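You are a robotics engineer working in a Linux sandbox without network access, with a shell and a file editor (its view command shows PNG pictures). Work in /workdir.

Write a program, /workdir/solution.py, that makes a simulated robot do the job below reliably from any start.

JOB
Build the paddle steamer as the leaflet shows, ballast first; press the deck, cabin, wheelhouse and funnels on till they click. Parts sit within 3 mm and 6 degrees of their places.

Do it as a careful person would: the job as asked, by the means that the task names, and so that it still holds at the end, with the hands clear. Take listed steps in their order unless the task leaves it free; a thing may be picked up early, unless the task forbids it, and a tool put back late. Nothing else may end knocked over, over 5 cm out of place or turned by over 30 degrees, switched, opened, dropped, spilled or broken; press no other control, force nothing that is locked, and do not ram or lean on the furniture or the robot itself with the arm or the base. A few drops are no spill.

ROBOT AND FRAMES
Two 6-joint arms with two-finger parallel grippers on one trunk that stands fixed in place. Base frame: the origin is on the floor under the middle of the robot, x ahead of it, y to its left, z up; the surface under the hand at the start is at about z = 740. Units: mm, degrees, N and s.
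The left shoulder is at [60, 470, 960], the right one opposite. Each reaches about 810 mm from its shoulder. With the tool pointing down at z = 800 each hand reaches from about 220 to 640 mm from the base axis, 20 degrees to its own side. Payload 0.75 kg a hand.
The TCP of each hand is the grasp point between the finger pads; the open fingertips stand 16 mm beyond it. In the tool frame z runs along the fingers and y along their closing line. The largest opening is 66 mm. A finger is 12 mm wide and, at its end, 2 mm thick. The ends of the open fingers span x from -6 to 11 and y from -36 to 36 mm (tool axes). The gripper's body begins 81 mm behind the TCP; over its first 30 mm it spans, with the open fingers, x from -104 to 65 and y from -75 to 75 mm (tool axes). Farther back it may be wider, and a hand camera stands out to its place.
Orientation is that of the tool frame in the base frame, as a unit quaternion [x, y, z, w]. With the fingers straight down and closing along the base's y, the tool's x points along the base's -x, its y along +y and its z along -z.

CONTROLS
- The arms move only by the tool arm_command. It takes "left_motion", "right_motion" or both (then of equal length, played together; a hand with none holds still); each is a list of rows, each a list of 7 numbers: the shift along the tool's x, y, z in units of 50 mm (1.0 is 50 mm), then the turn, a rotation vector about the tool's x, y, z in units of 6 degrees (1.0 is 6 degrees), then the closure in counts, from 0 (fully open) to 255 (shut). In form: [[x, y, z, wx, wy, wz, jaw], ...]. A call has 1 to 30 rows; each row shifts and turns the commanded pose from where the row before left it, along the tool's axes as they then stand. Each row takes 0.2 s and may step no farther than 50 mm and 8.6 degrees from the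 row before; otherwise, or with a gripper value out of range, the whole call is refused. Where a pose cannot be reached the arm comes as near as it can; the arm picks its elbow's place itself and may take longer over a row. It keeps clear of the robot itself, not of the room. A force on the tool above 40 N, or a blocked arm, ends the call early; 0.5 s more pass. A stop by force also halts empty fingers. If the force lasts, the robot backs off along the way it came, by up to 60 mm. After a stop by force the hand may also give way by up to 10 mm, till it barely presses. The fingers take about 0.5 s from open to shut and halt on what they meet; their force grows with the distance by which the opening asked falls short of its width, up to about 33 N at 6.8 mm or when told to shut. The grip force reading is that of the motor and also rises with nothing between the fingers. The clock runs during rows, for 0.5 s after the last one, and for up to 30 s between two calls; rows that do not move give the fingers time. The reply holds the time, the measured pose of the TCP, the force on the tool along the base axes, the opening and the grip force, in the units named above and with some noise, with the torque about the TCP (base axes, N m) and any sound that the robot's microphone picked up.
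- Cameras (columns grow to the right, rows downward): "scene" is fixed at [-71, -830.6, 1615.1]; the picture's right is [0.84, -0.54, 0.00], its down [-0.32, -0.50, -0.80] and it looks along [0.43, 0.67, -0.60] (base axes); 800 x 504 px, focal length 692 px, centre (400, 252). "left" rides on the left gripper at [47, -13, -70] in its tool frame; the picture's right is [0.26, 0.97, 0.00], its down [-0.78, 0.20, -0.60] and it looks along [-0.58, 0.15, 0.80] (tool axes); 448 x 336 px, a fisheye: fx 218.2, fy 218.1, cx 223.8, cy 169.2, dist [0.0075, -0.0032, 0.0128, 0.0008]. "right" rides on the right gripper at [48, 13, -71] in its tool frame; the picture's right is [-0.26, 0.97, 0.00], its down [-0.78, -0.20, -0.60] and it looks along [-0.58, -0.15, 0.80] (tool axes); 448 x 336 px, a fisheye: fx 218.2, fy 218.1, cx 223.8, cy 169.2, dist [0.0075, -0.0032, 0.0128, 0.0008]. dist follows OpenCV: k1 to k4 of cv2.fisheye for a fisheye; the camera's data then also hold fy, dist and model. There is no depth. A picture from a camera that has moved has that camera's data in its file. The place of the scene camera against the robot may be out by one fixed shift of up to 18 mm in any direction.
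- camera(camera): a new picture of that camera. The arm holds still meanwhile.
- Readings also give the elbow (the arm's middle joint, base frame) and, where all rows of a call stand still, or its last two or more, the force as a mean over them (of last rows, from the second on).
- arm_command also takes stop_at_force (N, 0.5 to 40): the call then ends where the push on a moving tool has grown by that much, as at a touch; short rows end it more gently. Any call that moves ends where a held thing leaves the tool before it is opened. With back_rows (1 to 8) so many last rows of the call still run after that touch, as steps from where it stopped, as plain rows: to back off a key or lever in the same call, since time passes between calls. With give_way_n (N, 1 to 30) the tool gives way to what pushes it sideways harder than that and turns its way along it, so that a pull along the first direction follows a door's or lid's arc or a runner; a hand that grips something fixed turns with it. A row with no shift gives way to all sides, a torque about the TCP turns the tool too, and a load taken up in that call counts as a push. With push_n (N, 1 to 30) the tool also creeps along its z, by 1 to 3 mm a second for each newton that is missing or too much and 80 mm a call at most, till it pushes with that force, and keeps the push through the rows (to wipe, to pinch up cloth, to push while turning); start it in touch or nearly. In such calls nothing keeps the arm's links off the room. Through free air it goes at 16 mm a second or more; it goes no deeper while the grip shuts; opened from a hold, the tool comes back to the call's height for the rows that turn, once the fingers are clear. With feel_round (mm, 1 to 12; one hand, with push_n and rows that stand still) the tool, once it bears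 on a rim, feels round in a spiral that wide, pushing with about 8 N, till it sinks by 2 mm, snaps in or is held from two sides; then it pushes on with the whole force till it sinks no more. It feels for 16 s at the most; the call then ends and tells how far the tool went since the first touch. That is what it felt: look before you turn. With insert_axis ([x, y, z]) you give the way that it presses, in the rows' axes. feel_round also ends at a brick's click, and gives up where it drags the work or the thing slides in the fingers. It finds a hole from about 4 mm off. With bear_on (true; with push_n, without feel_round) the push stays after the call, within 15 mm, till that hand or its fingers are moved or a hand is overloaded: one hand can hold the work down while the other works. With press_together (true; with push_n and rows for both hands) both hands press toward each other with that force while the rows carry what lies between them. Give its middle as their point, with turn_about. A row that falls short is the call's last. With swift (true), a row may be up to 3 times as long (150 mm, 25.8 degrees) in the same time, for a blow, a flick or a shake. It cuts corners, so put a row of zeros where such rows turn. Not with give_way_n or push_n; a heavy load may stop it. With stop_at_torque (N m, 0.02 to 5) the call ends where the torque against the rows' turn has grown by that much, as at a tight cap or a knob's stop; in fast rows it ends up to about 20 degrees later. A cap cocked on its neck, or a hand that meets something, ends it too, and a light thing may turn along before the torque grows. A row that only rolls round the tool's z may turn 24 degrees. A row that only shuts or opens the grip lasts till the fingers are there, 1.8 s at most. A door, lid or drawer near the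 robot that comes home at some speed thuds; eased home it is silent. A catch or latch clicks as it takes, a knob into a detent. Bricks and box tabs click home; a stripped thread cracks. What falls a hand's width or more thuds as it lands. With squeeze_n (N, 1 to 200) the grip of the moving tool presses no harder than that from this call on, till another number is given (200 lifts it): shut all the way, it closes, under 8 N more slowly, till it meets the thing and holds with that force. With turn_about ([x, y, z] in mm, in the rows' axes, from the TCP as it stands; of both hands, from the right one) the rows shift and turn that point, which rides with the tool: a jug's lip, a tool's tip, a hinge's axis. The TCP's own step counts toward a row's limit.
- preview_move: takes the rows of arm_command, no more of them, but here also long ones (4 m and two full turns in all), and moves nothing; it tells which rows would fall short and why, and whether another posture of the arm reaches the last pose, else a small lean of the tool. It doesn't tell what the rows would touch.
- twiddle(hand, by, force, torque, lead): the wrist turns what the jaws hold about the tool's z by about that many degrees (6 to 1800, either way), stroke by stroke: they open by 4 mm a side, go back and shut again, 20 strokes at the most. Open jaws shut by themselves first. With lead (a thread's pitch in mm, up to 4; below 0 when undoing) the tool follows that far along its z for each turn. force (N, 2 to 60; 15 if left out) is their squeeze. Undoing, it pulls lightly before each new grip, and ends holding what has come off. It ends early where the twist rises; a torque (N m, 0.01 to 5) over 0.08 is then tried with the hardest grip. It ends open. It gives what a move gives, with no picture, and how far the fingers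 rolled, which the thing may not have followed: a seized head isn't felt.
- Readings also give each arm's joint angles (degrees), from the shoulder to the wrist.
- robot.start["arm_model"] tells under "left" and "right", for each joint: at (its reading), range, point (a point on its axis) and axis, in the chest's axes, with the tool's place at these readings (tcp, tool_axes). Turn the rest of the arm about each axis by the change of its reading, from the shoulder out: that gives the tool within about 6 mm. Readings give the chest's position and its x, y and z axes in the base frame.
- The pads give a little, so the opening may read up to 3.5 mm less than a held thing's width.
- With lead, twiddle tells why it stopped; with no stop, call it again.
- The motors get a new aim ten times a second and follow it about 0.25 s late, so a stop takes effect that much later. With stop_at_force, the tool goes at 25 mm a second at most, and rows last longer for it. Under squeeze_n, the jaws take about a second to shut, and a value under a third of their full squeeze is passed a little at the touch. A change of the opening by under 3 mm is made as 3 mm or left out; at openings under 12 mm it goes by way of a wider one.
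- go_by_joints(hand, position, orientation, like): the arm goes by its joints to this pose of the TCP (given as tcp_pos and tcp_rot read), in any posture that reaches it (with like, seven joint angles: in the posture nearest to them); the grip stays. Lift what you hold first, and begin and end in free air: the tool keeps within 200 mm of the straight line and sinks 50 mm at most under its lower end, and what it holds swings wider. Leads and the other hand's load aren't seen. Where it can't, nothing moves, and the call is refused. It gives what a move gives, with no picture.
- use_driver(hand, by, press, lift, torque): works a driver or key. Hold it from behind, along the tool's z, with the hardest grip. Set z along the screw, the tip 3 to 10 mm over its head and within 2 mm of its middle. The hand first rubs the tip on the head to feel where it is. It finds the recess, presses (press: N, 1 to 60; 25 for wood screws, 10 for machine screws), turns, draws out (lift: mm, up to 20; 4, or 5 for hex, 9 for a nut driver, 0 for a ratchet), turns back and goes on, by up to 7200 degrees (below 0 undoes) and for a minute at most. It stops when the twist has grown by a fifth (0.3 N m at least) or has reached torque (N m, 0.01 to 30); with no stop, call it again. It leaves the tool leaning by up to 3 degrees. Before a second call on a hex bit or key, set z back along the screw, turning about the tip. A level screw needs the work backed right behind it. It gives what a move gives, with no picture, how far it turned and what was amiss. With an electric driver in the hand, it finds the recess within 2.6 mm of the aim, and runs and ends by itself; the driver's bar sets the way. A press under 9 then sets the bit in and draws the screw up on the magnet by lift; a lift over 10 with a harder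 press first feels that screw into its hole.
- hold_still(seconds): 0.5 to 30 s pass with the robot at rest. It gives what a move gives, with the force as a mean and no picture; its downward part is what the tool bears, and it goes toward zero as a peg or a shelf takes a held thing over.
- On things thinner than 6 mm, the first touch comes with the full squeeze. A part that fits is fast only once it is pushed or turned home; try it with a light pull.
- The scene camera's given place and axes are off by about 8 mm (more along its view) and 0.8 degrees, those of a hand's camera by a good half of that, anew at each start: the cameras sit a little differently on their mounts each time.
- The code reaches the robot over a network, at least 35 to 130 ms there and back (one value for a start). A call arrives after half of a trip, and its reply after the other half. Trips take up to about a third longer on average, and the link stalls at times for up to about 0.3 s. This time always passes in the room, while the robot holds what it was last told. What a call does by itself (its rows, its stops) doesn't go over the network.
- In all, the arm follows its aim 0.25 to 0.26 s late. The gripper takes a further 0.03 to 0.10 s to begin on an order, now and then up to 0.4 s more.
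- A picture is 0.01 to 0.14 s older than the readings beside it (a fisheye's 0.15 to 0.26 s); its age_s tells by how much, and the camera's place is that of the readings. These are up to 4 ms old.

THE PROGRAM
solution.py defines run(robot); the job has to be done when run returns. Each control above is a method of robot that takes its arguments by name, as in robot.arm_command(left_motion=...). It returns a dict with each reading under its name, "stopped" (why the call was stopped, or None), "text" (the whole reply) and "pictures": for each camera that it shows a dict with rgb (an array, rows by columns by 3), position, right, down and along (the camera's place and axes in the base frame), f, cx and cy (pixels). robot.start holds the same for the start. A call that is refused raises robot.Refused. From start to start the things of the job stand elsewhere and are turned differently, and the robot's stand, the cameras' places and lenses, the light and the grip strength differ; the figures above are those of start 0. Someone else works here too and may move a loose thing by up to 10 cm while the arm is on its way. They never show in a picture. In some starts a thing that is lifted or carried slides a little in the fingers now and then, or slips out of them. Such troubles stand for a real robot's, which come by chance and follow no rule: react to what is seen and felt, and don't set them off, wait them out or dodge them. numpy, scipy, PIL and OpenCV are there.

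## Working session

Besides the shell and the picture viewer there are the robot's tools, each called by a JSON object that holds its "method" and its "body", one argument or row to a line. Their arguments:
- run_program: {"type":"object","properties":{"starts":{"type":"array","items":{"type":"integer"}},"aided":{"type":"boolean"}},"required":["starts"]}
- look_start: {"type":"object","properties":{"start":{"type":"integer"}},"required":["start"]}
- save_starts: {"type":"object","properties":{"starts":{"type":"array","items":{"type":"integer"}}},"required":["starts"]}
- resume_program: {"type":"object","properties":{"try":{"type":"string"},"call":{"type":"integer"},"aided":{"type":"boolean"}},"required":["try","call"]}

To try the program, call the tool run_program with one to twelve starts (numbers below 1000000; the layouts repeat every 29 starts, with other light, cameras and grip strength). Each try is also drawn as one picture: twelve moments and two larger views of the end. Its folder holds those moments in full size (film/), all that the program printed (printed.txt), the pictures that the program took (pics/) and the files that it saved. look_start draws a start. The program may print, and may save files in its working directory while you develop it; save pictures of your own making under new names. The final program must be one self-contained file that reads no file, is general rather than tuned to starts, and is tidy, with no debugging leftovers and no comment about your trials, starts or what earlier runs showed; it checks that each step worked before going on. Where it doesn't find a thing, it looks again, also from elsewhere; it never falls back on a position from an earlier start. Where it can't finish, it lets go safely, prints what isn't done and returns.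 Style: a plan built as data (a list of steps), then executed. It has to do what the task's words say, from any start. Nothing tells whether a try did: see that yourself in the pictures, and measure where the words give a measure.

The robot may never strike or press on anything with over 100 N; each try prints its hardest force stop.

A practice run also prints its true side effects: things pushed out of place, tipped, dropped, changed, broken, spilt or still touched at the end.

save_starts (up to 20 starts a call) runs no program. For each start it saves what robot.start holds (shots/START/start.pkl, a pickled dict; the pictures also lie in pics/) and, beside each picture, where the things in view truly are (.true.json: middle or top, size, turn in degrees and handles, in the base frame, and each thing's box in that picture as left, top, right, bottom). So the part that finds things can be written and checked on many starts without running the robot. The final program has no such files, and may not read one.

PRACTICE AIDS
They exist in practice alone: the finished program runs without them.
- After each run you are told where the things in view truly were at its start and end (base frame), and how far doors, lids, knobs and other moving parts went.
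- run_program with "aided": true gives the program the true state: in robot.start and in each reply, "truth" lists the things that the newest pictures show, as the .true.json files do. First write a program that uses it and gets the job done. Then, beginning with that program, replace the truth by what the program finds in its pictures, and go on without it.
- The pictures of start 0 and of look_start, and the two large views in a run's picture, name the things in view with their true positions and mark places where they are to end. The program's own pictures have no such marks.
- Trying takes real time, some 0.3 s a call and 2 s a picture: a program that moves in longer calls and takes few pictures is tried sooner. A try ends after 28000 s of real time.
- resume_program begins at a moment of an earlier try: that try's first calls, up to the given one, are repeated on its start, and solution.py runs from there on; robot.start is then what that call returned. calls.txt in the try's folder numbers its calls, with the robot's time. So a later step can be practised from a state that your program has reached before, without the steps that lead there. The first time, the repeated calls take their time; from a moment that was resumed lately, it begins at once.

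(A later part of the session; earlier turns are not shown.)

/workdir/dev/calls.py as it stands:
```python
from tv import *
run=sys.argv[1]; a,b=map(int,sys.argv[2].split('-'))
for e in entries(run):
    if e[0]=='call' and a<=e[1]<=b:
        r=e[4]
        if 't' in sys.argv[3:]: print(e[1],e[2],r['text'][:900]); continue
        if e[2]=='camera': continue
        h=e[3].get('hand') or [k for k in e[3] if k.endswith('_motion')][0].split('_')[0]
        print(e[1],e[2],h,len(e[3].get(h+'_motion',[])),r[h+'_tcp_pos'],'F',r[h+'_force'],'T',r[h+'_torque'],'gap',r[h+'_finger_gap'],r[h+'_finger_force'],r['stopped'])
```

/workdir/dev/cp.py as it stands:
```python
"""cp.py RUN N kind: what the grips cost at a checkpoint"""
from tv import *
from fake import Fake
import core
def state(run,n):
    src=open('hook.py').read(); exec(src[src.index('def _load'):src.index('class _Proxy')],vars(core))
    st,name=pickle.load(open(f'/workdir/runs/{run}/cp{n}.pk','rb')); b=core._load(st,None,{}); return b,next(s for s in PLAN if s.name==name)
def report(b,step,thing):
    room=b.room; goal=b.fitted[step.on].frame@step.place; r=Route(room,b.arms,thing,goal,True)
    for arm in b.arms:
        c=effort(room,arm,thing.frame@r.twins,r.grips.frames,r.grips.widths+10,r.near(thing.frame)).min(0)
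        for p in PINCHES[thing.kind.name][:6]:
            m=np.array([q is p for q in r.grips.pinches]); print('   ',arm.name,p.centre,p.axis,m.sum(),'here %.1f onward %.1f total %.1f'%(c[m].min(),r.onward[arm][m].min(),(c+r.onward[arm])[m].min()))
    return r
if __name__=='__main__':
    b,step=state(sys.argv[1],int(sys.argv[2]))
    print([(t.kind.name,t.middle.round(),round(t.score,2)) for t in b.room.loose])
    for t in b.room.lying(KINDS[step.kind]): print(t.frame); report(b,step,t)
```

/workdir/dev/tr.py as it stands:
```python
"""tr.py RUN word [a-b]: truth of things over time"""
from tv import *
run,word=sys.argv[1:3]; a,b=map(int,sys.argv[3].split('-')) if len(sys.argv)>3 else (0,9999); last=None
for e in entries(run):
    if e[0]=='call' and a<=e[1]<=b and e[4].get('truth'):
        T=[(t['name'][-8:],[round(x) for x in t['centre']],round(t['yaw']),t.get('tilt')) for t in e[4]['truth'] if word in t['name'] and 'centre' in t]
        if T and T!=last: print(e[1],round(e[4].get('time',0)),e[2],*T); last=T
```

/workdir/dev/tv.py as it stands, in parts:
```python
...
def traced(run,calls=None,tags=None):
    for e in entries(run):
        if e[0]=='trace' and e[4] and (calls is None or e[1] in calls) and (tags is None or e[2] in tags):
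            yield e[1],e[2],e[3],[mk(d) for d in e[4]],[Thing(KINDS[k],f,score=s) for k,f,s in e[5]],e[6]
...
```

View /workdir/v/m.png

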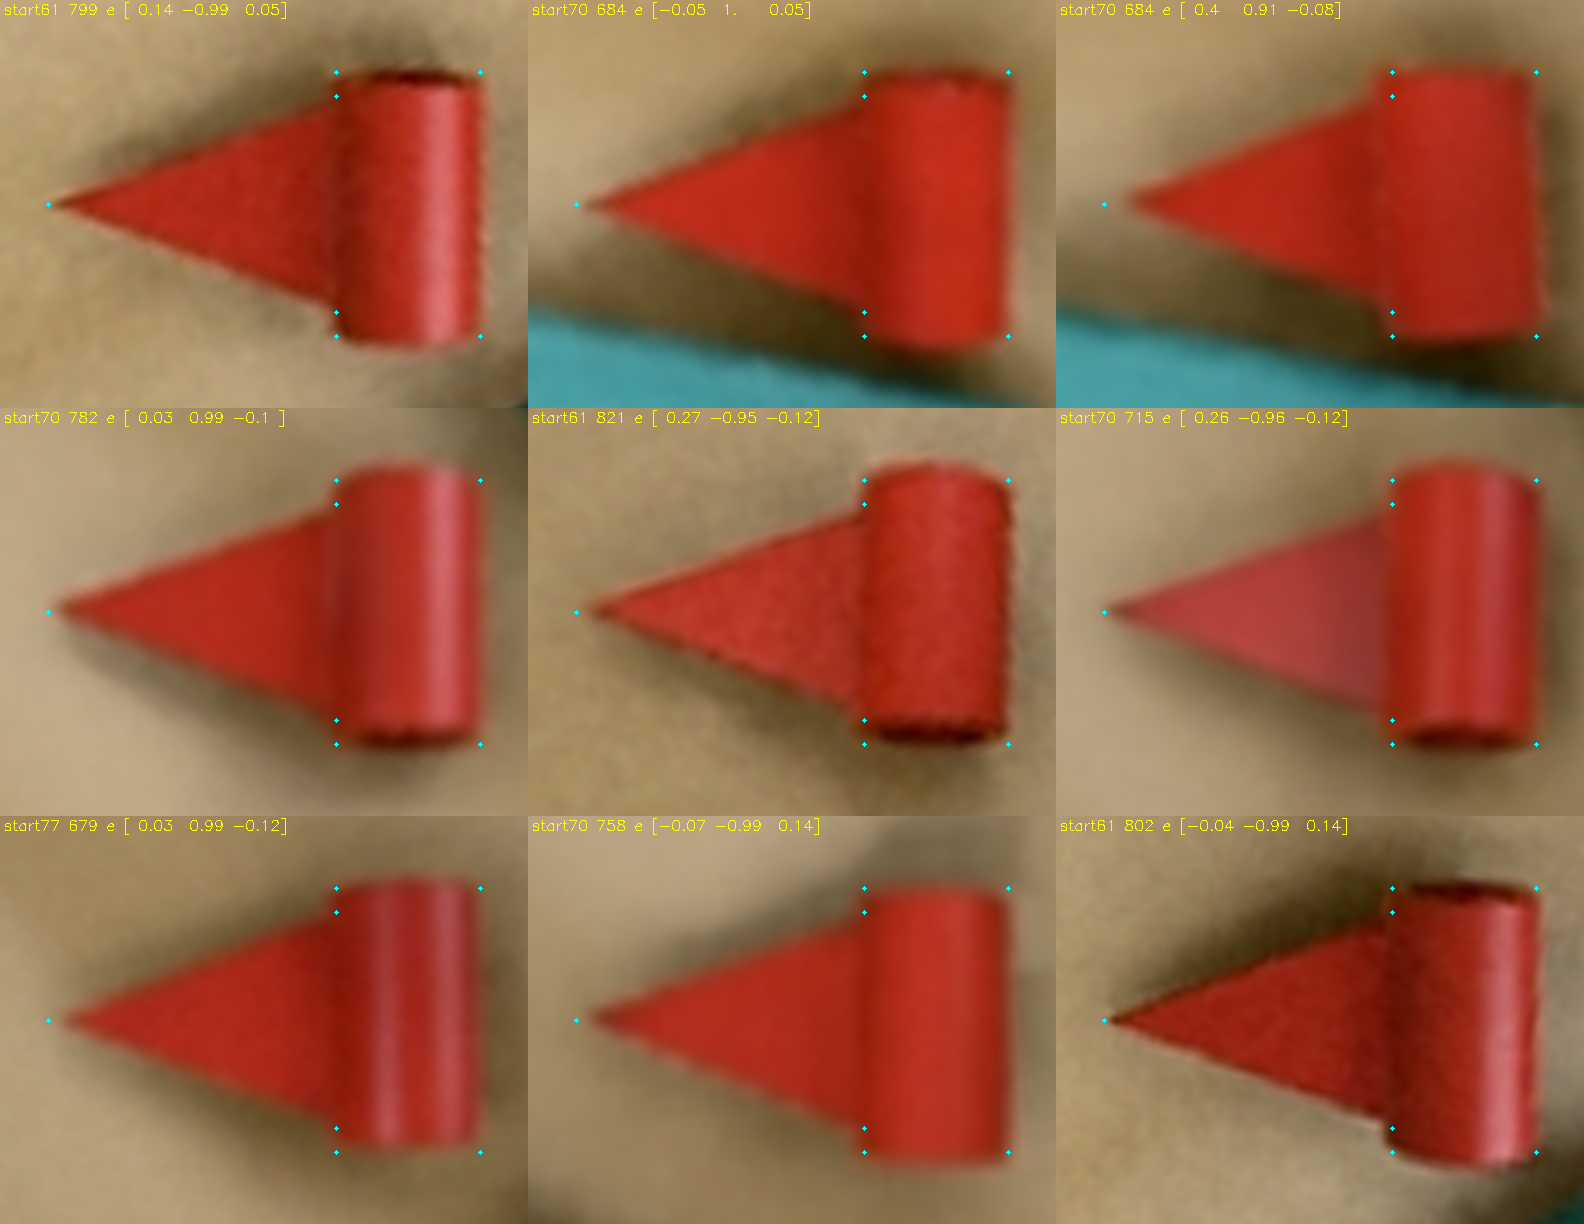

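```bash
cd /workdir/dev; export OMP_NUM_THREADS=1 OPENBLAS_NUM_THREADS=1; cat > pn3.py <<'E'
from tv import *
for run in ('027_start61','027_start70','027_start77'):
    print(run)
    for n,tag,name,V,T,k in traced(run,None,('last','put')):
        if 'pennant' in name: F=T[0].frame; print(n,tag,'x',F[:3,0].round(2),'y',F[:3,1].round(2),'z',F[:3,2].round(2),F[:3,3].round())
E
python pn3.py; for s in 61 70 77; do python tr.py 027_start$s pennant | cut -c1-120; grep -h "pennant" ../runs/027_start$s/trace.txt | grep -E "grip |MISH" | cut -c1-150; done
```

```text
027_start61
733 last x [0.1  0.98 0.16] y [ 0.12  0.15 -0.98] z [-0.99  0.12 -0.1 ] [ 383. -259.  751.]
741 put x [0.49 0.84 0.21] y [-0.01  0.25 -0.97] z [-0.87  0.47  0.13] [ 377. -356.  771.]
755 last x [0.47 0.86 0.18] y [-0.01  0.21 -0.98] z [-0.88  0.46  0.11] [ 374. -355.  750.]
772 last x [0.55 0.81 0.2 ] y [-0.21 -0.09  0.97] z [ 0.81 -0.58  0.12] [ 355. -346.  748.]
786 last x [0.56 0.8  0.2 ] y [-0.19 -0.11  0.98] z [ 0.81 -0.59  0.09] [ 357. -347.  749.]
802 last x [0.48 0.86 0.19] y [ 0.2   0.11 -0.97] z [-0.86  0.51 -0.12] [ 375. -358.  752.]
810 put x [ 0.68 -0.71  0.19] y [ 0.23 -0.04 -0.97] z [0.7  0.71 0.13] [ 420. -476.  771.]
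825 last x [ 0.71 -0.68  0.19] y [ 0.23 -0.03 -0.97] z [0.67 0.73 0.13] [ 422. -473.  751.]
839 last x [ 0.76 -0.62  0.18] y [-0.05  0.21  0.98] z [-0.64 -0.75  0.13] [ 418. -475.  747.]
854 last x [ 0.8  -0.57  0.18] y [ 0.22 -0.   -0.97] z [0.55 0.82 0.13] [ 406. -482.  747.]
870 last x [ 0.71 -0.68  0.19] y [-0.04  0.22  0.97] z [-0.71 -0.7   0.13] [ 414. -471.  747.]
878 put x [-0.29 -0.95  0.07] y [ 0.95 -0.28  0.1 ] z [-0.08  0.09  0.99] [ 420. -475.  765.]
892 last x [-0.22 -0.97  0.01] y [ 0.97 -0.22  0.  ] z [0.   0.01 1.  ] [ 419. -471.  744.]
027_start70
687 last x [-0.27 -0.95  0.17] y [-0.09  0.2   0.97] z [-0.96  0.25 -0.14] [ 386. -495.  751.]
695 put x [ 0.85 -0.48  0.2 ] y [-0.11  0.22  0.97] z [-0.51 -0.85  0.14] [ 373. -438.  770.]
709 last x [ 0.84 -0.51  0.17] y [-0.08  0.2   0.98] z [-0.54 -0.84  0.13] [ 376. -435.  747.]
718 last x [ 0.88 -0.43  0.19] y [ 0.23  0.03 -0.97] z [0.41 0.9  0.12] [ 365. -452.  746.]
734 last x [ 0.63 -0.75  0.19] y [-0.02  0.23  0.97] z [-0.78 -0.62  0.13] [ 358. -444.  746.]
747 put x [-0.5   0.85  0.19] y [-0.02 -0.22  0.97] z [0.87 0.48 0.13] [ 345. -275.  771.]
762 last x [-0.56  0.81  0.19] y [-0.21  0.08 -0.97] z [-0.8  -0.58  0.12] [ 364. -264.  746.]
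771 put x [0.69 0.7  0.2 ] y [ 0.05  0.23 -0.97] z [-0.72  0.68  0.12] [ 378. -359.  771.]
786 last x [0.75 0.64 0.19] y [-0.23 -0.03  0.97] z [ 0.63 -0.77  0.12] [ 362. -348.  745.]
803 last x [0.71 0.68 0.2 ] y [ 0.05  0.23 -0.97] z [-0.71  0.7   0.13] [ 373. -357.  745.]
812 put x [-0.28  0.96  0.05] y [-0.96 -0.27 -0.1 ] z [-0.08 -0.07  0.99] [ 358. -268.  767.]
826 last x [-0.25  0.97  0.01] y [-0.97 -0.24 -0.  ] z [-0.   -0.01  1.  ] [ 359. -267.  740.]
027_start77
679 last x [0.73 0.63 0.27] y [-0.15 -0.24  0.96] z [ 0.67 -0.74 -0.08] [ 400. -425.  752.]
685 put x [ 0.95 -0.23  0.23] y [-0.18  0.21  0.96] z [-0.27 -0.95  0.16] [ 434. -451.  769.]
700 last x [ 0.96 -0.18  0.19] y [ 0.21  0.09 -0.97] z [0.16 0.98 0.12] [ 428. -471.  746.]
709 put x [ 0.88 -0.48  0.05] y [ 0.48  0.87 -0.07] z [-0.01  0.09  1.  ] [ 431. -467.  765.]
723 last x [ 0.86 -0.51  0.01] y [ 0.51  0.86 -0.  ] z [-0.    0.01  1.  ] [ 433. -466.  740.]
1 1 go_by_joints (' pennant', [363, -273, 744], 82, 90)
738 1434 arm_command (' pennant', [363, -273, 744], 82, 89)
739 1436 arm_command (' pennant', [363, -272, 773], 82, 89)
740 1440 arm_command (' pennant', [351, -364, 764], 57, 76)
743 1442 arm_command (' pennant', [351, -364, 747], 56, 76)
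744 1444 arm_command (' pennant', [351, -364, 746], 58, 82)
746 1446 arm_command (' pennant', [352, -365, 744], 58, 90)
807 1561 arm_command (' pennant', [352, -364, 745], 58, 90)
808 1563 arm_command (' pennant', [353, -364, 774], 59, 90)
809 1570 arm_command (' pennant', [413, -462, 763], -48, 76)
812 1572 arm_command (' pennant', [414, -462, 747], -48, 77)
813 1574 arm_command (' pennant', [415, -462, 747], -46, 83)
815 1577 arm_command (' pennant', [413, -460, 744], -45, 90)
829 1603 arm_command (' pennant', [393, -479, 744], -36, 90)
844 1632 arm_command (' pennant', [397, -467, 744], -38, 90)
859 1660 arm_command (' pennant', [391, -474, 744], -41, 90)
874 1691 arm_command (' pennant', [391, -472, 745], -46, 92)
875 1693 arm_command (' pennant', [391, -472, 774], -46, 92)
876 1700 arm_command (' pennant', [414, -470, 811], -153, 136)
877 1703 arm_command (' pennant', [415, -465, 772], -105, 174)
879 1704 go_by_joints (' pennant', [416, -465, 772], -105, 174)
880 1706 arm_command (' pennant', [414, -462, 754], -103, 177)
881 1708 arm_command (' pennant', [414, -462, 752], -103, 177)
883 1710 arm_command (' pennant', [414, -462, 751], -103, 180)
896 1735 arm_command (' pennant', [414, -462, 751], -104, 179)
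897 1737 arm_command (' pennant', [414, -462, 780], -103, 180)
898 1742 arm_command (' pennant', [278, -114, 903], -90, 180)
900 1743 go_by_joints (' pennant', [278, -113, 903], -90, 179)
901 1745 arm_command (' pennant', [281, -109, 887], -90, 178)
902 1746 arm_command (' pennant', [280, -111, 887], -90, 179)
903 1748 arm_command (' pennant', [281, -110, 887], -90, 179)
905 1750 arm_command (' pennant', [280, -110, 887], -90, 179)
906 1752 arm_command (' pennant', [281, -110, 878], -90, 179)
907 1754 arm_command (' pennant', [280, -110, 859], -90, 178)
908 1755 arm_command (' pennant', [280, -111, 859], -90, 180)
738 1434s grip pennant gap[21.50] width[21.80] miss[-0.3 0.7 0.0 -0.2 0.1 0.0] shut[0.4 -0.2 -0.1 0.1 0.1 0.1]
760 1473s grip pennant gap[0.00] width[12] miss[0.9 0.2 0.5 -0.1 0.2 0.1] shut[-0.2 -0.7 -0.0 0.2 -0.1 0.0]
762 1476s MISHAP the fingers missed the pennant 
775 1503s grip pennant gap[21.80] width[12] miss[-0.1 0.1 -11.7 1.3 0.3 -0.3] shut[-0.0 -0.0 0.0 0.0 0.0 0.0]
777 1506s MISHAP the fingers missed the pennant 
792 1534s grip pennant gap[0.00] width[12] miss[-3.2 -0.2 -0.5 -0.2 -0.0 -0.3] shut[2.2 0.4 0.0 -0.1 0.6 0.1]
794 1537s MISHAP the fingers missed the pennant 
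807 1561s grip pennant gap[21.50] width[21.80] miss[0.3 0.5 0.9 -0.1 0.4 -0.2] shut[-0.3 -0.6 0.0 0.2 -0.1 -0.2]
829 1603s grip pennant gap[0.00] width[12] miss[-0.7 -0.3 -2.1 -0.1 0.2 0.0] shut[-0.2 -0.1 -0.2 0.0 -0.0 -0.1]
831 1606s MISHAP the fingers missed the pennant 
844 1632s grip pennant gap[0.00] width[12] miss[-0.5 0.1 0.6 0.1 0.2 -0.1] shut[-0.3 0.4 -0.1 -0.2 -0.1 -0.0]
846 1635s MISHAP the fingers missed the pennant 
859 1660s grip pennant gap[0.00] width[12] miss[-0.5 -0.0 -0.6 -0.0 0.1 -0.0] shut[0.2 0.2 -0.2 -0.1 0.1 -0.0]
861 1663s MISHAP the fingers missed the pennant 
874 1691s grip pennant gap[11.80] width[12] miss[0.6 0.3 -2.3 -0.2 0.1 0.1] shut[0.2 -0.2 -0.0 0.1 0.0 -0.0]
896 1735s grip pennant gap[11.50] width[12] miss[0.4 1.1 -1.1 0.2 0.2 -0.0] shut[-0.3 -0.8 -0.0 0.2 -0.1 0.0]
1 1 go_by_joints (' pennant', [366, -481, 744], -104, 90)
692 1402 arm_command (' pennant', [365, -481, 744], -104, 90)
693 1404 arm_command (' pennant', [364, -481, 773], -104, 89)
694 1408 arm_command (' pennant', [343, -444, 768], -28, 74)
696 1409 go_by_joints (' pennant', [344, -444, 768], -28, 74)
697 1411 arm_command (' pennant', [346, -442, 749], -28, 75)
698 1413 arm_command (' pennant', [346, -442, 746], -30, 81)
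700 1416 arm_command (' pennant', [347, -440, 744], -30, 90)
723 1462 arm_command (' pennant', [331, -441, 744], -49, 90)
740 1496 arm_command (' pennant', [332, -439, 746], -55, 91)
741 1498 arm_command (' pennant', [331, -438, 774], -55, 91)
742 1504 arm_command (' pennant', [346, -446, 775], 37, 9)
743 1505 arm_command (' pennant', [347, -446, 774], 37, 9)
745 1507 go_by_joints (' pennant', [347, -446, 775], 37, 9)
746 1514 arm_command (' pennant', [351, -285, 770], 122, 83)
749 1516 arm_command (' pennant', [351, -286, 750], 122, 82)
750 1518 arm_command (' pennant', [352, -285, 746], 121, 85)
752 1520 arm_command (' pennant', [351, -286, 744], 120, 90)
768 1551 arm_command (' pennant', [351, -285, 745], 121, 91)
769 1553 arm_command (' pennant', [352, -285, 774], 122, 92)
770 1560 arm_command (' pennant', [350, -363, 770], 42, 92)
773 1562 arm_command (' pennant', [349, -363, 752], 41, 92)
774 1564 arm_command (' pennant', [349, -363, 745], 41, 92)
776 1566 arm_command (' pennant', [349, -363, 744], 41, 90)
792 1596 arm_command (' pennant', [345, -363, 744], 39, 90)
809 1628 arm_command (' pennant', [345, -366, 744], 45, 91)
810 1630 arm_command (' pennant', [345, -366, 773], 45, 91)
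811 1636 arm_command (' pennant', [351, -284, 776], 104, 174)
814 1639 arm_command (' pennant', [351, -285, 756], 103, 180)
815 1641 arm_command (' pennant', [352, -285, 751], 103, 180)
816 1642 arm_command (' pennant', [352, -284, 751], 103, 180)
830 1666 arm_command (' pennant', [352, -285, 751], 103, 180)
831 1668 arm_command (' pennant', [352, -284, 781], 103, 180)
832 1674 arm_command (' pennant', [276, -111, 905], -91, 179)
835 1678 arm_command (' pennant', [276, -111, 887], -91, 179)
836 1679 arm_command (' pennant', [277, -110, 887], -91, 179)
838 1682 arm_command (' pennant', [278, -110, 878], -91, 179)
839 1684 arm_command (' pennant', [278, -109, 859], -91, 179)
840 1685 arm_command (' pennant', [277, -111, 859], -91, 180)
692 1402s grip pennant gap[21.80] width[21.80] miss[-0.4 0.4 0.4 -0.2 -0.0 -0.4] shut[0.3 0.2 -0.1 -0.1 0.1 0.2]
709 1434s MISHAP the pennant is not where it was 
723 1462s grip pennant gap[0.00] width[12] miss[-1.1 -0.1 -0.1 -0.1 0.3 0.1] shut[-0.0 0.2 -0.6 0.0 0.0 0.1]
725 1466s MISHAP the fingers missed the pennant 
740 1496s grip pennant gap[11.00] width[12] miss[-1.3 -0.9 0.1 0.2 -0.0 -0.3] shut[0.8 0.7 -0.0 -0.2 0.2 0.3]
744 1505s MISHAP the pennant has swung in the fingers 
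768 1551s grip pennant gap[22.10] width[21.80] miss[-0.1 0.1 0.4 0.0 0.2 0.1] shut[0.2 -0.3 -0.2 0.1 0.1 -0.0]
792 1596s grip pennant gap[0.00] width[12] miss[-1.9 -0.3 0.3 -0.3 0.4 0.0] shut[0.6 0.2 -0.5 -0.0 0.2 -0.0]
794 1599s MISHAP the fingers missed the pennant 
809 1628s grip pennant gap[11.80] width[12] miss[0.4 -0.3 -0.3 0.1 0.0 -0.1] shut[-0.1 -0.1 -0.0 0.0 0.0 -0.1]
830 1666s grip pennant gap[11.50] width[12] miss[0.3 -0.1 -0.8 0.2 0.1 0.0] shut[-0.3 -0.2 -0.1 0.1 -0.0 -0.1]
1 1 go_by_joints (' pennant', [390, -441, 744], 42, 90)
682 1301 arm_command (' pennant', [389, -440, 744], 42, 89)
683 1303 arm_command (' pennant', [390, -440, 772], 42, 90)
684 1308 arm_command (' pennant', [410, -461, 768], -14, 77)
686 1308 go_by_joints (' pennant', [409, -461, 768], -15, 77)
687 1310 arm_command (' pennant', [411, -462, 752], -15, 79)
688 1312 arm_command (' pennant', [410, -462, 748], -15, 79)
689 1313 arm_command (' pennant', [409, -462, 748], -15, 79)
690 1314 arm_command (' pennant', [409, -459, 744], -14, 90)
706 1344 arm_command (' pennant', [407, -461, 745], -9, 92)
707 1346 arm_command (' pennant', [408, -460, 773], -9, 92)
708 1353 arm_command (' pennant', [411, -460, 775], -31, 174)
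711 1355 arm_command (' pennant', [411, -460, 757], -32, 179)
712 1357 arm_command (' pennant', [412, -460, 751], -32, 180)
727 1384 arm_command (' pennant', [411, -460, 751], -32, 180)
728 1386 arm_command (' pennant', [412, -461, 781], -32, 180)
729 1391 arm_command (' pennant', [274, -107, 905], -92, 180)
731 1392 go_by_joints (' pennant', [275, -107, 905], -92, 180)
732 1394 arm_command (' pennant', [276, -105, 888], -93, 180)
733 1396 arm_command (' pennant', [275, -106, 888], -93, 179)
734 1397 arm_command (' pennant', [275, -108, 886], -93, 179)
735 1398 arm_command (' pennant', [276, -105, 887], -93, 180)
737 1400 arm_command (' pennant', [275, -107, 887], -93, 180)
738 1402 arm_command (' pennant', [275, -107, 887], -93, 179)
740 1405 arm_command (' pennant', [276, -105, 877], -92, 180)
741 1407 arm_command (' pennant', [276, -105, 859], -92, 179)
742 1409 arm_command (' pennant', [275, -107, 859], -92, 180)
682 1301s grip pennant gap[21.40] width[21.80] miss[-0.7 0.0 -0.9 -0.0 0.0 -0.0] shut[-0.1 0.1 -0.0 -0.0 -0.1 -0.0]
706 1344s grip pennant gap[11.50] width[12] miss[-0.1 -0.9 1.1 0.2 0.1 0.1] shut[0.0 0.0 -0.2 -0.0 0.0 0.0]
727 1384s grip pennant gap[11.50] width[12] miss[0.8 0.5 -1.0 0.1 0.0 0.0] shut[-0.2 -0.5 -0.0 0.1 -0.0 0.1]
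```

```bash
cd /workdir/dev; export OMP_NUM_THREADS=1 OPENBLAS_NUM_THREADS=1; cat q5.py; grep -n -E "funnel" ../runs/027_start62/trace.txt | cut -c1-170 | head -30; python tr.py 027_start62 "steamer funnel" | head -30; ls ../runs/027_start62 | grep cp | tr '\n' ' '
```

```text
from cp import *
b,step=state(sys.argv[1],int(sys.argv[2])); room=b.room; thing=room.lying(KINDS[step.kind])[0]
print([ (t.kind.name,t.frame[:3,3].round(),round(heading(t.frame[:3,0]))) for t in room.leaflet+room.boards])
G=Grips(thing.kind); frames=thing.frame@thing.kind.twins(); pts=room.obstacles(thing)
for arm in b.arms:
  for p in PINCHES[thing.kind.name]:
    m=np.array([q is p for q in G.pinches]); tools=(frames[:,None]@G.frames[m][None]).reshape(-1,4,4); op=p.width+10
    tilt=angle_between(tools[:,:3,2],-Z); slope=abs(angle_between(tools[:,:3,1],-Z)-90)
    st=arm.strain(tools)+arm.strain(shifted(tools,15*Z-15*tools[:,:3,2])); c=gripper_corners(tools,op); tips,body=room.headroom(c[:,:16]),room.headroom(c[:,16:])
    ok=np.isfinite(st)&(tilt<75)&(body>0)
    if not ok.any(): print(arm.name,p.centre,'no reach'); continue
    sp=clearance(tools[ok],op,pts)
    R=np.c_[tilt[ok],slope[ok],st[ok],tips[ok],body[ok],sp]
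    R=R[np.argsort(-np.minimum(R[:,3],R[:,5]))][:10]
    print(arm.name,p.centre,p.axis,'tilt slope strain tips body spare'); print(R.round(1))
5:88 204s find funnel score[1.49 1.37]
170:408 808s == aft funnel cpu[73.88]
171:416 828s find funnel score[1.59 1.37]
172:419 835s last funnel score[1.52] moved[0.7 0.0 -0.5 0.1 -0.3 -0.2] cost[8.37] tilt[7.53]
173:423 841s grip funnel gap[18.50] width[20] miss[1.1 -0.1 -0.2 0.1 0.3 -0.1] shut[-0.4 0.1 -0.1 0.0 -0.1 -0.0]
174:426 849s held funnel best[0] q[1.5 1.5 1.5 1.5 1.3 1.3] change[-0.3 -0.2 0.4 -0.1 -0.6 0.2] grip[] plumb[0.1 -0.0 1.0]
175:426 849s put funnel tilt[6.69] at[408.5 -440.1 750.0]
177:432 858s == aft funnel cpu[77.56]
178:437 867s find funnel score[1.49 1.37]
179:440 877s last funnel score[1.45] moved[-1.3 -1.5 -0.9 -0.3 -0.2 -0.0] cost[5.12] tilt[37.56]
180:443 881s touch funnel spare[2.09] rise[0.31] F[-2.6 -0.5 1.6]
181:446 885s grip funnel gap[18.50] width[20] miss[0.6 0.8 -0.7 -0.1 0.3 -0.1] shut[0.6 -0.3 -0.1 0.1 0.2 0.0]
182:450 896s held funnel best[0] q[1.4 1.4 1.4 1.3 1.1 1.1] change[0.2 -0.1 0.6 0.1 -0.8 -0.1] grip[] plumb[-0.6 0.0 0.8]
183:450 896s put funnel tilt[51.28] at[420.0 -460.0 740.0]
185:456 905s == aft funnel cpu[80.95]
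186:461 916s find funnel score[1.37 1.26]
187:464 922s last funnel score[1.24] moved[-0.2 -0.6 -0.3 -0.3 -0.2 2.2] cost[0.31] tilt[0.18]
188:468 928s grip funnel gap[18.50] width[20] miss[0.0 -0.4 -0.7 -0.0 -0.2 0.1] shut[-0.2 0.1 0.0 -0.1 -0.1 -0.2]
189:471 935s held funnel best[0] q[1.5 1.5 1.5 1.5 1.3 1.3] change[-0.5 -0.0 0.5 -0.0 -1.0 0.0] grip[] plumb[0.0 0.0 1.0]
191:471 935s aim aft funnel off[-0.4 -1.4 36.0 -0.8 -0.4 0.6]
192:476 941s held funnel best[0] q[1.5 1.5 1.5 1.5 1.2 1.2] change[-0.5 -0.0 0.5 -0.0 -0.9 0.0] grip[] plumb[0.0 0.0 1.0]
194:476 941s aim aft funnel off[0.0 -0.3 19.6 -0.1 -0.3 0.1]
201:483 951s == fore funnel cpu[85.15]
202:489 966s find funnel score[1.40]
203:492 974s last funnel score[1.37] moved[0.2 0.4 1.0 0.1 0.3 0.2] cost[26.57] tilt[34.33]
204:495 979s touch funnel spare[1.74] rise[6.62] F[-0.4 -0.1 0.7]
205:497 982s grip funnel gap[0.00] width[20] miss[-0.3 -1.0 -1.0 0.3 0.1 -0.2] shut[4.7 -0.7 -2.9 -0.1 0.0 0.6]
206:499 985s MISHAP the fingers missed the funnel 
207:499 985s == fore funnel cpu[88.93]
208:505 997s find funnel score[1.35]
1 1 go_by_joints ('r funnel', [572, -238, 758], -69, 90)
18 0 camera ('r funnel', [572, -238, 758], -69, 90) ('r funnel', [717, -228, 753], 42, 104)
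21 0 camera ('r funnel', [572, -238, 758], -69, 90)
70 0 camera ('r funnel', [572, -238, 758], -69, 90) ('r funnel', [717, -228, 753], 42, 104)
78 0 camera ('r funnel', [572, -238, 758], -69, 90)
81 0 camera ('r funnel', [572, -238, 758], -69, 90) ('r funnel', [717, -228, 753], 42, 104)
88 0 camera ('r funnel', [572, -238, 758], -69, 90)
264 0 camera ('r funnel', [572, -238, 758], -69, 90) ('r funnel', [717, -228, 753], 42, 104)
423 841 arm_command ('r funnel', [572, -238, 758], -70, 90) ('r funnel', [717, -228, 753], 42, 104)
424 843 arm_command ('r funnel', [572, -239, 788], -69, 90) ('r funnel', [717, -228, 753], 42, 104)
425 849 arm_command ('r funnel', [415, -461, 778], 29, 90) ('r funnel', [717, -228, 753], 42, 104)
426 0 camera ('r funnel', [416, -461, 778], 29, 90) ('r funnel', [717, -228, 753], 42, 104)
428 852 arm_command ('r funnel', [415, -462, 757], 31, 90) ('r funnel', [717, -228, 753], 42, 104)
429 854 arm_command ('r funnel', [417, -462, 751], 31, 89) ('r funnel', [717, -228, 753], 42, 104)
430 855 arm_command ('r funnel', [417, -462, 751], 32, 89) ('r funnel', [717, -228, 753], 42, 104)
431 856 arm_command ('r funnel', [416, -461, 750], 30, 90) ('r funnel', [717, -228, 753], 42, 104)
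446 885 arm_command ('r funnel', [416, -461, 750], 29, 90) ('r funnel', [717, -228, 753], 42, 104)
447 887 arm_command ('r funnel', [416, -461, 778], 28, 90) ('r funnel', [717, -228, 753], 42, 104)
448 894 arm_command ('r funnel', [416, -463, 832], -69, 11) ('r funnel', [717, -228, 753], 42, 104)
449 896 arm_command ('r funnel', [416, -461, 788], -60, 1) ('r funnel', [717, -228, 753], 42, 104)
450 0 camera ('r funnel', [416, -461, 788], -60, 0) ('r funnel', [717, -228, 753], 42, 104)
452 899 arm_command ('r funnel', [416, -461, 769], -60, 1) ('r funnel', [717, -228, 753], 42, 104)
453 901 arm_command ('r funnel', [417, -461, 763], -60, 1) ('r funnel', [717, -228, 753], 42, 104)
455 903 arm_command ('r funnel', [417, -462, 763], -60, 0) ('r funnel', [717, -228, 753], 42, 104)
469 929 arm_command ('r funnel', [417, -462, 792], -60, 0) ('r funnel', [717, -228, 753], 42, 104)
470 935 arm_command ('r funnel', [281, 9, 865], -76, 1) ('r funnel', [717, -228, 753], 42, 104)
472 936 go_by_joints ('r funnel', [281, 10, 865], -76, 1) ('r funnel', [717, -228, 753], 42, 104)
473 938 arm_command ('r funnel', [280, 11, 848], -76, 1) ('r funnel', [717, -228, 753], 42, 104)
474 940 arm_command ('r funnel', [281, 10, 848], -76, 1) ('r funnel', [717, -228, 753], 42, 104)
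475 941 arm_command ('r funnel', [282, 9, 848], -76, 1) ('r funnel', [717, -228, 753], 42, 104)
cp113.pk cp118.pk cp142.pk cp170.pk cp197.pk cp220.pk cp260.pk cp286.pk cp313.pk cp343.pk cp372.pk cp408.pk cp432.pk cp456.pk cp483.pk cp499.pk cp505.pk cp512.pk cp519.pk cp526.pk cp533.pk cp540.pk cp547.pk cp554.pk cp561.pk cp568.pk cp575.pk cp582.pk cp589.pk cp596.pk cp603.pk cp610.pk cp617.pk cp624.pk cp631.pk cp638.pk cp645.pk cp652.pk cp659.pk cp88.pk 
```

```bash
cd /workdir/dev; export OMP_NUM_THREADS=1 OPENBLAS_NUM_THREADS=1; python q5.py 027_start62 505; python q5.py 027_start62 483 | head -40; python calls.py 027_start62 492-499; python tv.py 027_start62 489,492,505
```

```text
[('leaflet', array([716.,   5., 740.]), 1), ('board', array([643., 384., 740.]), 100), ('board', array([ 546., -280.,  740.]), 91)]
left (0, 0, 26) no reach
left (0, 0, 22) no reach
left (0, 0, 23) no reach
right (0, 0, 26) [0. 1. 0.] tilt slope strain tips body spare
[[ 46.9  45.    2.2  -6.    0.8 -17. ]
 [ 46.9  45.    2.2  -6.    0.8 -17. ]
 [ 45.5  45.    1.5  -5.6   8.1 -17. ]
 [ 45.5  45.    1.4  -5.6   3.9 -17. ]
 [ 45.5  45.    1.5  -5.6   8.1 -17. ]
 [ 45.5  45.    1.4  -5.6   3.9 -17. ]]
right (0, 0, 22) [0. 1. 0.] tilt slope strain tips body spare
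[[ 45.5  45.    1.3  -3.8   5.7 -17. ]
 [ 46.9  45.    2.2  -4.3   2.6 -17. ]
 [ 46.9  45.    2.2  -4.3   2.6 -17. ]
 [ 45.5  45.    1.3  -3.8   5.7 -17. ]
 [ 45.5  45.    1.3  -3.8   9.8 -17. ]
 [ 45.5  45.    1.3  -3.8   9.8 -17. ]]
right (0, 0, 23) [0. 0. 1.] tilt slope strain tips body spare
[[ 48.5   0.1   1.4  -1.5   2.5 -22.2]
 [ 48.5   0.1   1.4  -1.5   2.5 -22.2]
 [ 48.5   0.1   1.4  -1.5   2.5 -22.2]
 [ 48.5   0.1   1.4  -1.5   2.5 -22.2]]
[('leaflet', array([716.,   5., 740.]), 1), ('board', array([643., 384., 740.]), 100), ('board', array([ 546., -280.,  740.]), 91)]
left (0, 0, 26) no reach
left (0, 0, 22) no reach
left (0, 0, 23) no reach
right (0, 0, 26) [0. 1. 0.] tilt slope strain tips body spare
[[ 36.1  33.9   1.6  -3.   15.4   2.1]
 [ 36.1  33.9   1.6  -3.   15.4   2.1]
 [ 36.1  33.9   1.7  -3.   24.1   6.3]
 [ 36.1  33.9   1.7  -3.   24.1   6.3]
 [ 39.1  33.9   1.7  -3.4  14.8   5.3]
 [ 39.1  33.9   1.7  -3.4  14.8   5.3]
 [ 48.4  48.1   1.3  -5.    4.1 -22.3]
 [ 48.4  48.1   1.3  -5.    4.1 -22.3]
 [ 48.2  48.1   2.4  -4.6   7.8 -38.9]
 [ 48.4  48.1   1.3  -5.4   0.9 -38.9]]
right (0, 0, 22) [0. 1. 0.] tilt slope strain tips body spare
[[34.4 33.9  1.6  0.4 31.6  5. ]
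 [34.4 33.9  1.6  0.4 31.6  5. ]
 [34.4 33.9  1.8  0.4 35.3  5. ]
 [34.4 33.9  1.8  0.4 35.3  5. ]
 [36.1 33.9  1.3 -0.  18.4  4.4]
 [36.1 33.9  1.3 -0.  18.4  4.4]
 [36.1 33.9  1.3 -0.1 27.1  4.4]
 [36.1 33.9  1.3 -0.1 27.1  4.4]
 [39.1 33.9  1.3 -0.5 17.7  3.8]
 [39.1 33.9  1.3 -0.5 17.7  3.8]]
right (0, 0, 23) no reach
493 go_by_joints right 0 [694.0, -235.5, 787.4] F [4.2, 1.8, -0.7] T [-0.01, 0.06, 0.02] gap 29.9 0.1 None
494 arm_command right 6 [709.7, -228.0, 767.2] F [0.4, 1.4, 0.0] T [-0.01, -0.01, -0.04] gap 29.9 0.0 None
495 arm_command right 7 [712.4, -227.4, 766.1] F [-0.4, -0.1, 0.7] T [-0.06, 0.07, 0.01] gap 29.9 0.0 None
496 arm_command right 4 [706.3, -231.8, 769.2] F [3.8, 1.7, -0.4] T [0.01, 0.06, 0.04] gap 29.9 0.0 None
497 arm_command right 2 [707.8, -236.1, 772.4] F [-2.2, -0.3, 0.7] T [0.03, -0.04, -0.03] gap 0.0 26.4 None
498 arm_command right 2 [707.7, -235.7, 772.4] F [-0.9, 0.1, 0.6] T [0.0, -0.02, -0.01] gap 29.9 0.2 None
499 arm_command right 6 [693.3, -242.6, 795.9] F [0.4, 1.0, 0.1] T [-0.02, -0.05, -0.03] gap 29.9 0.1 None
```

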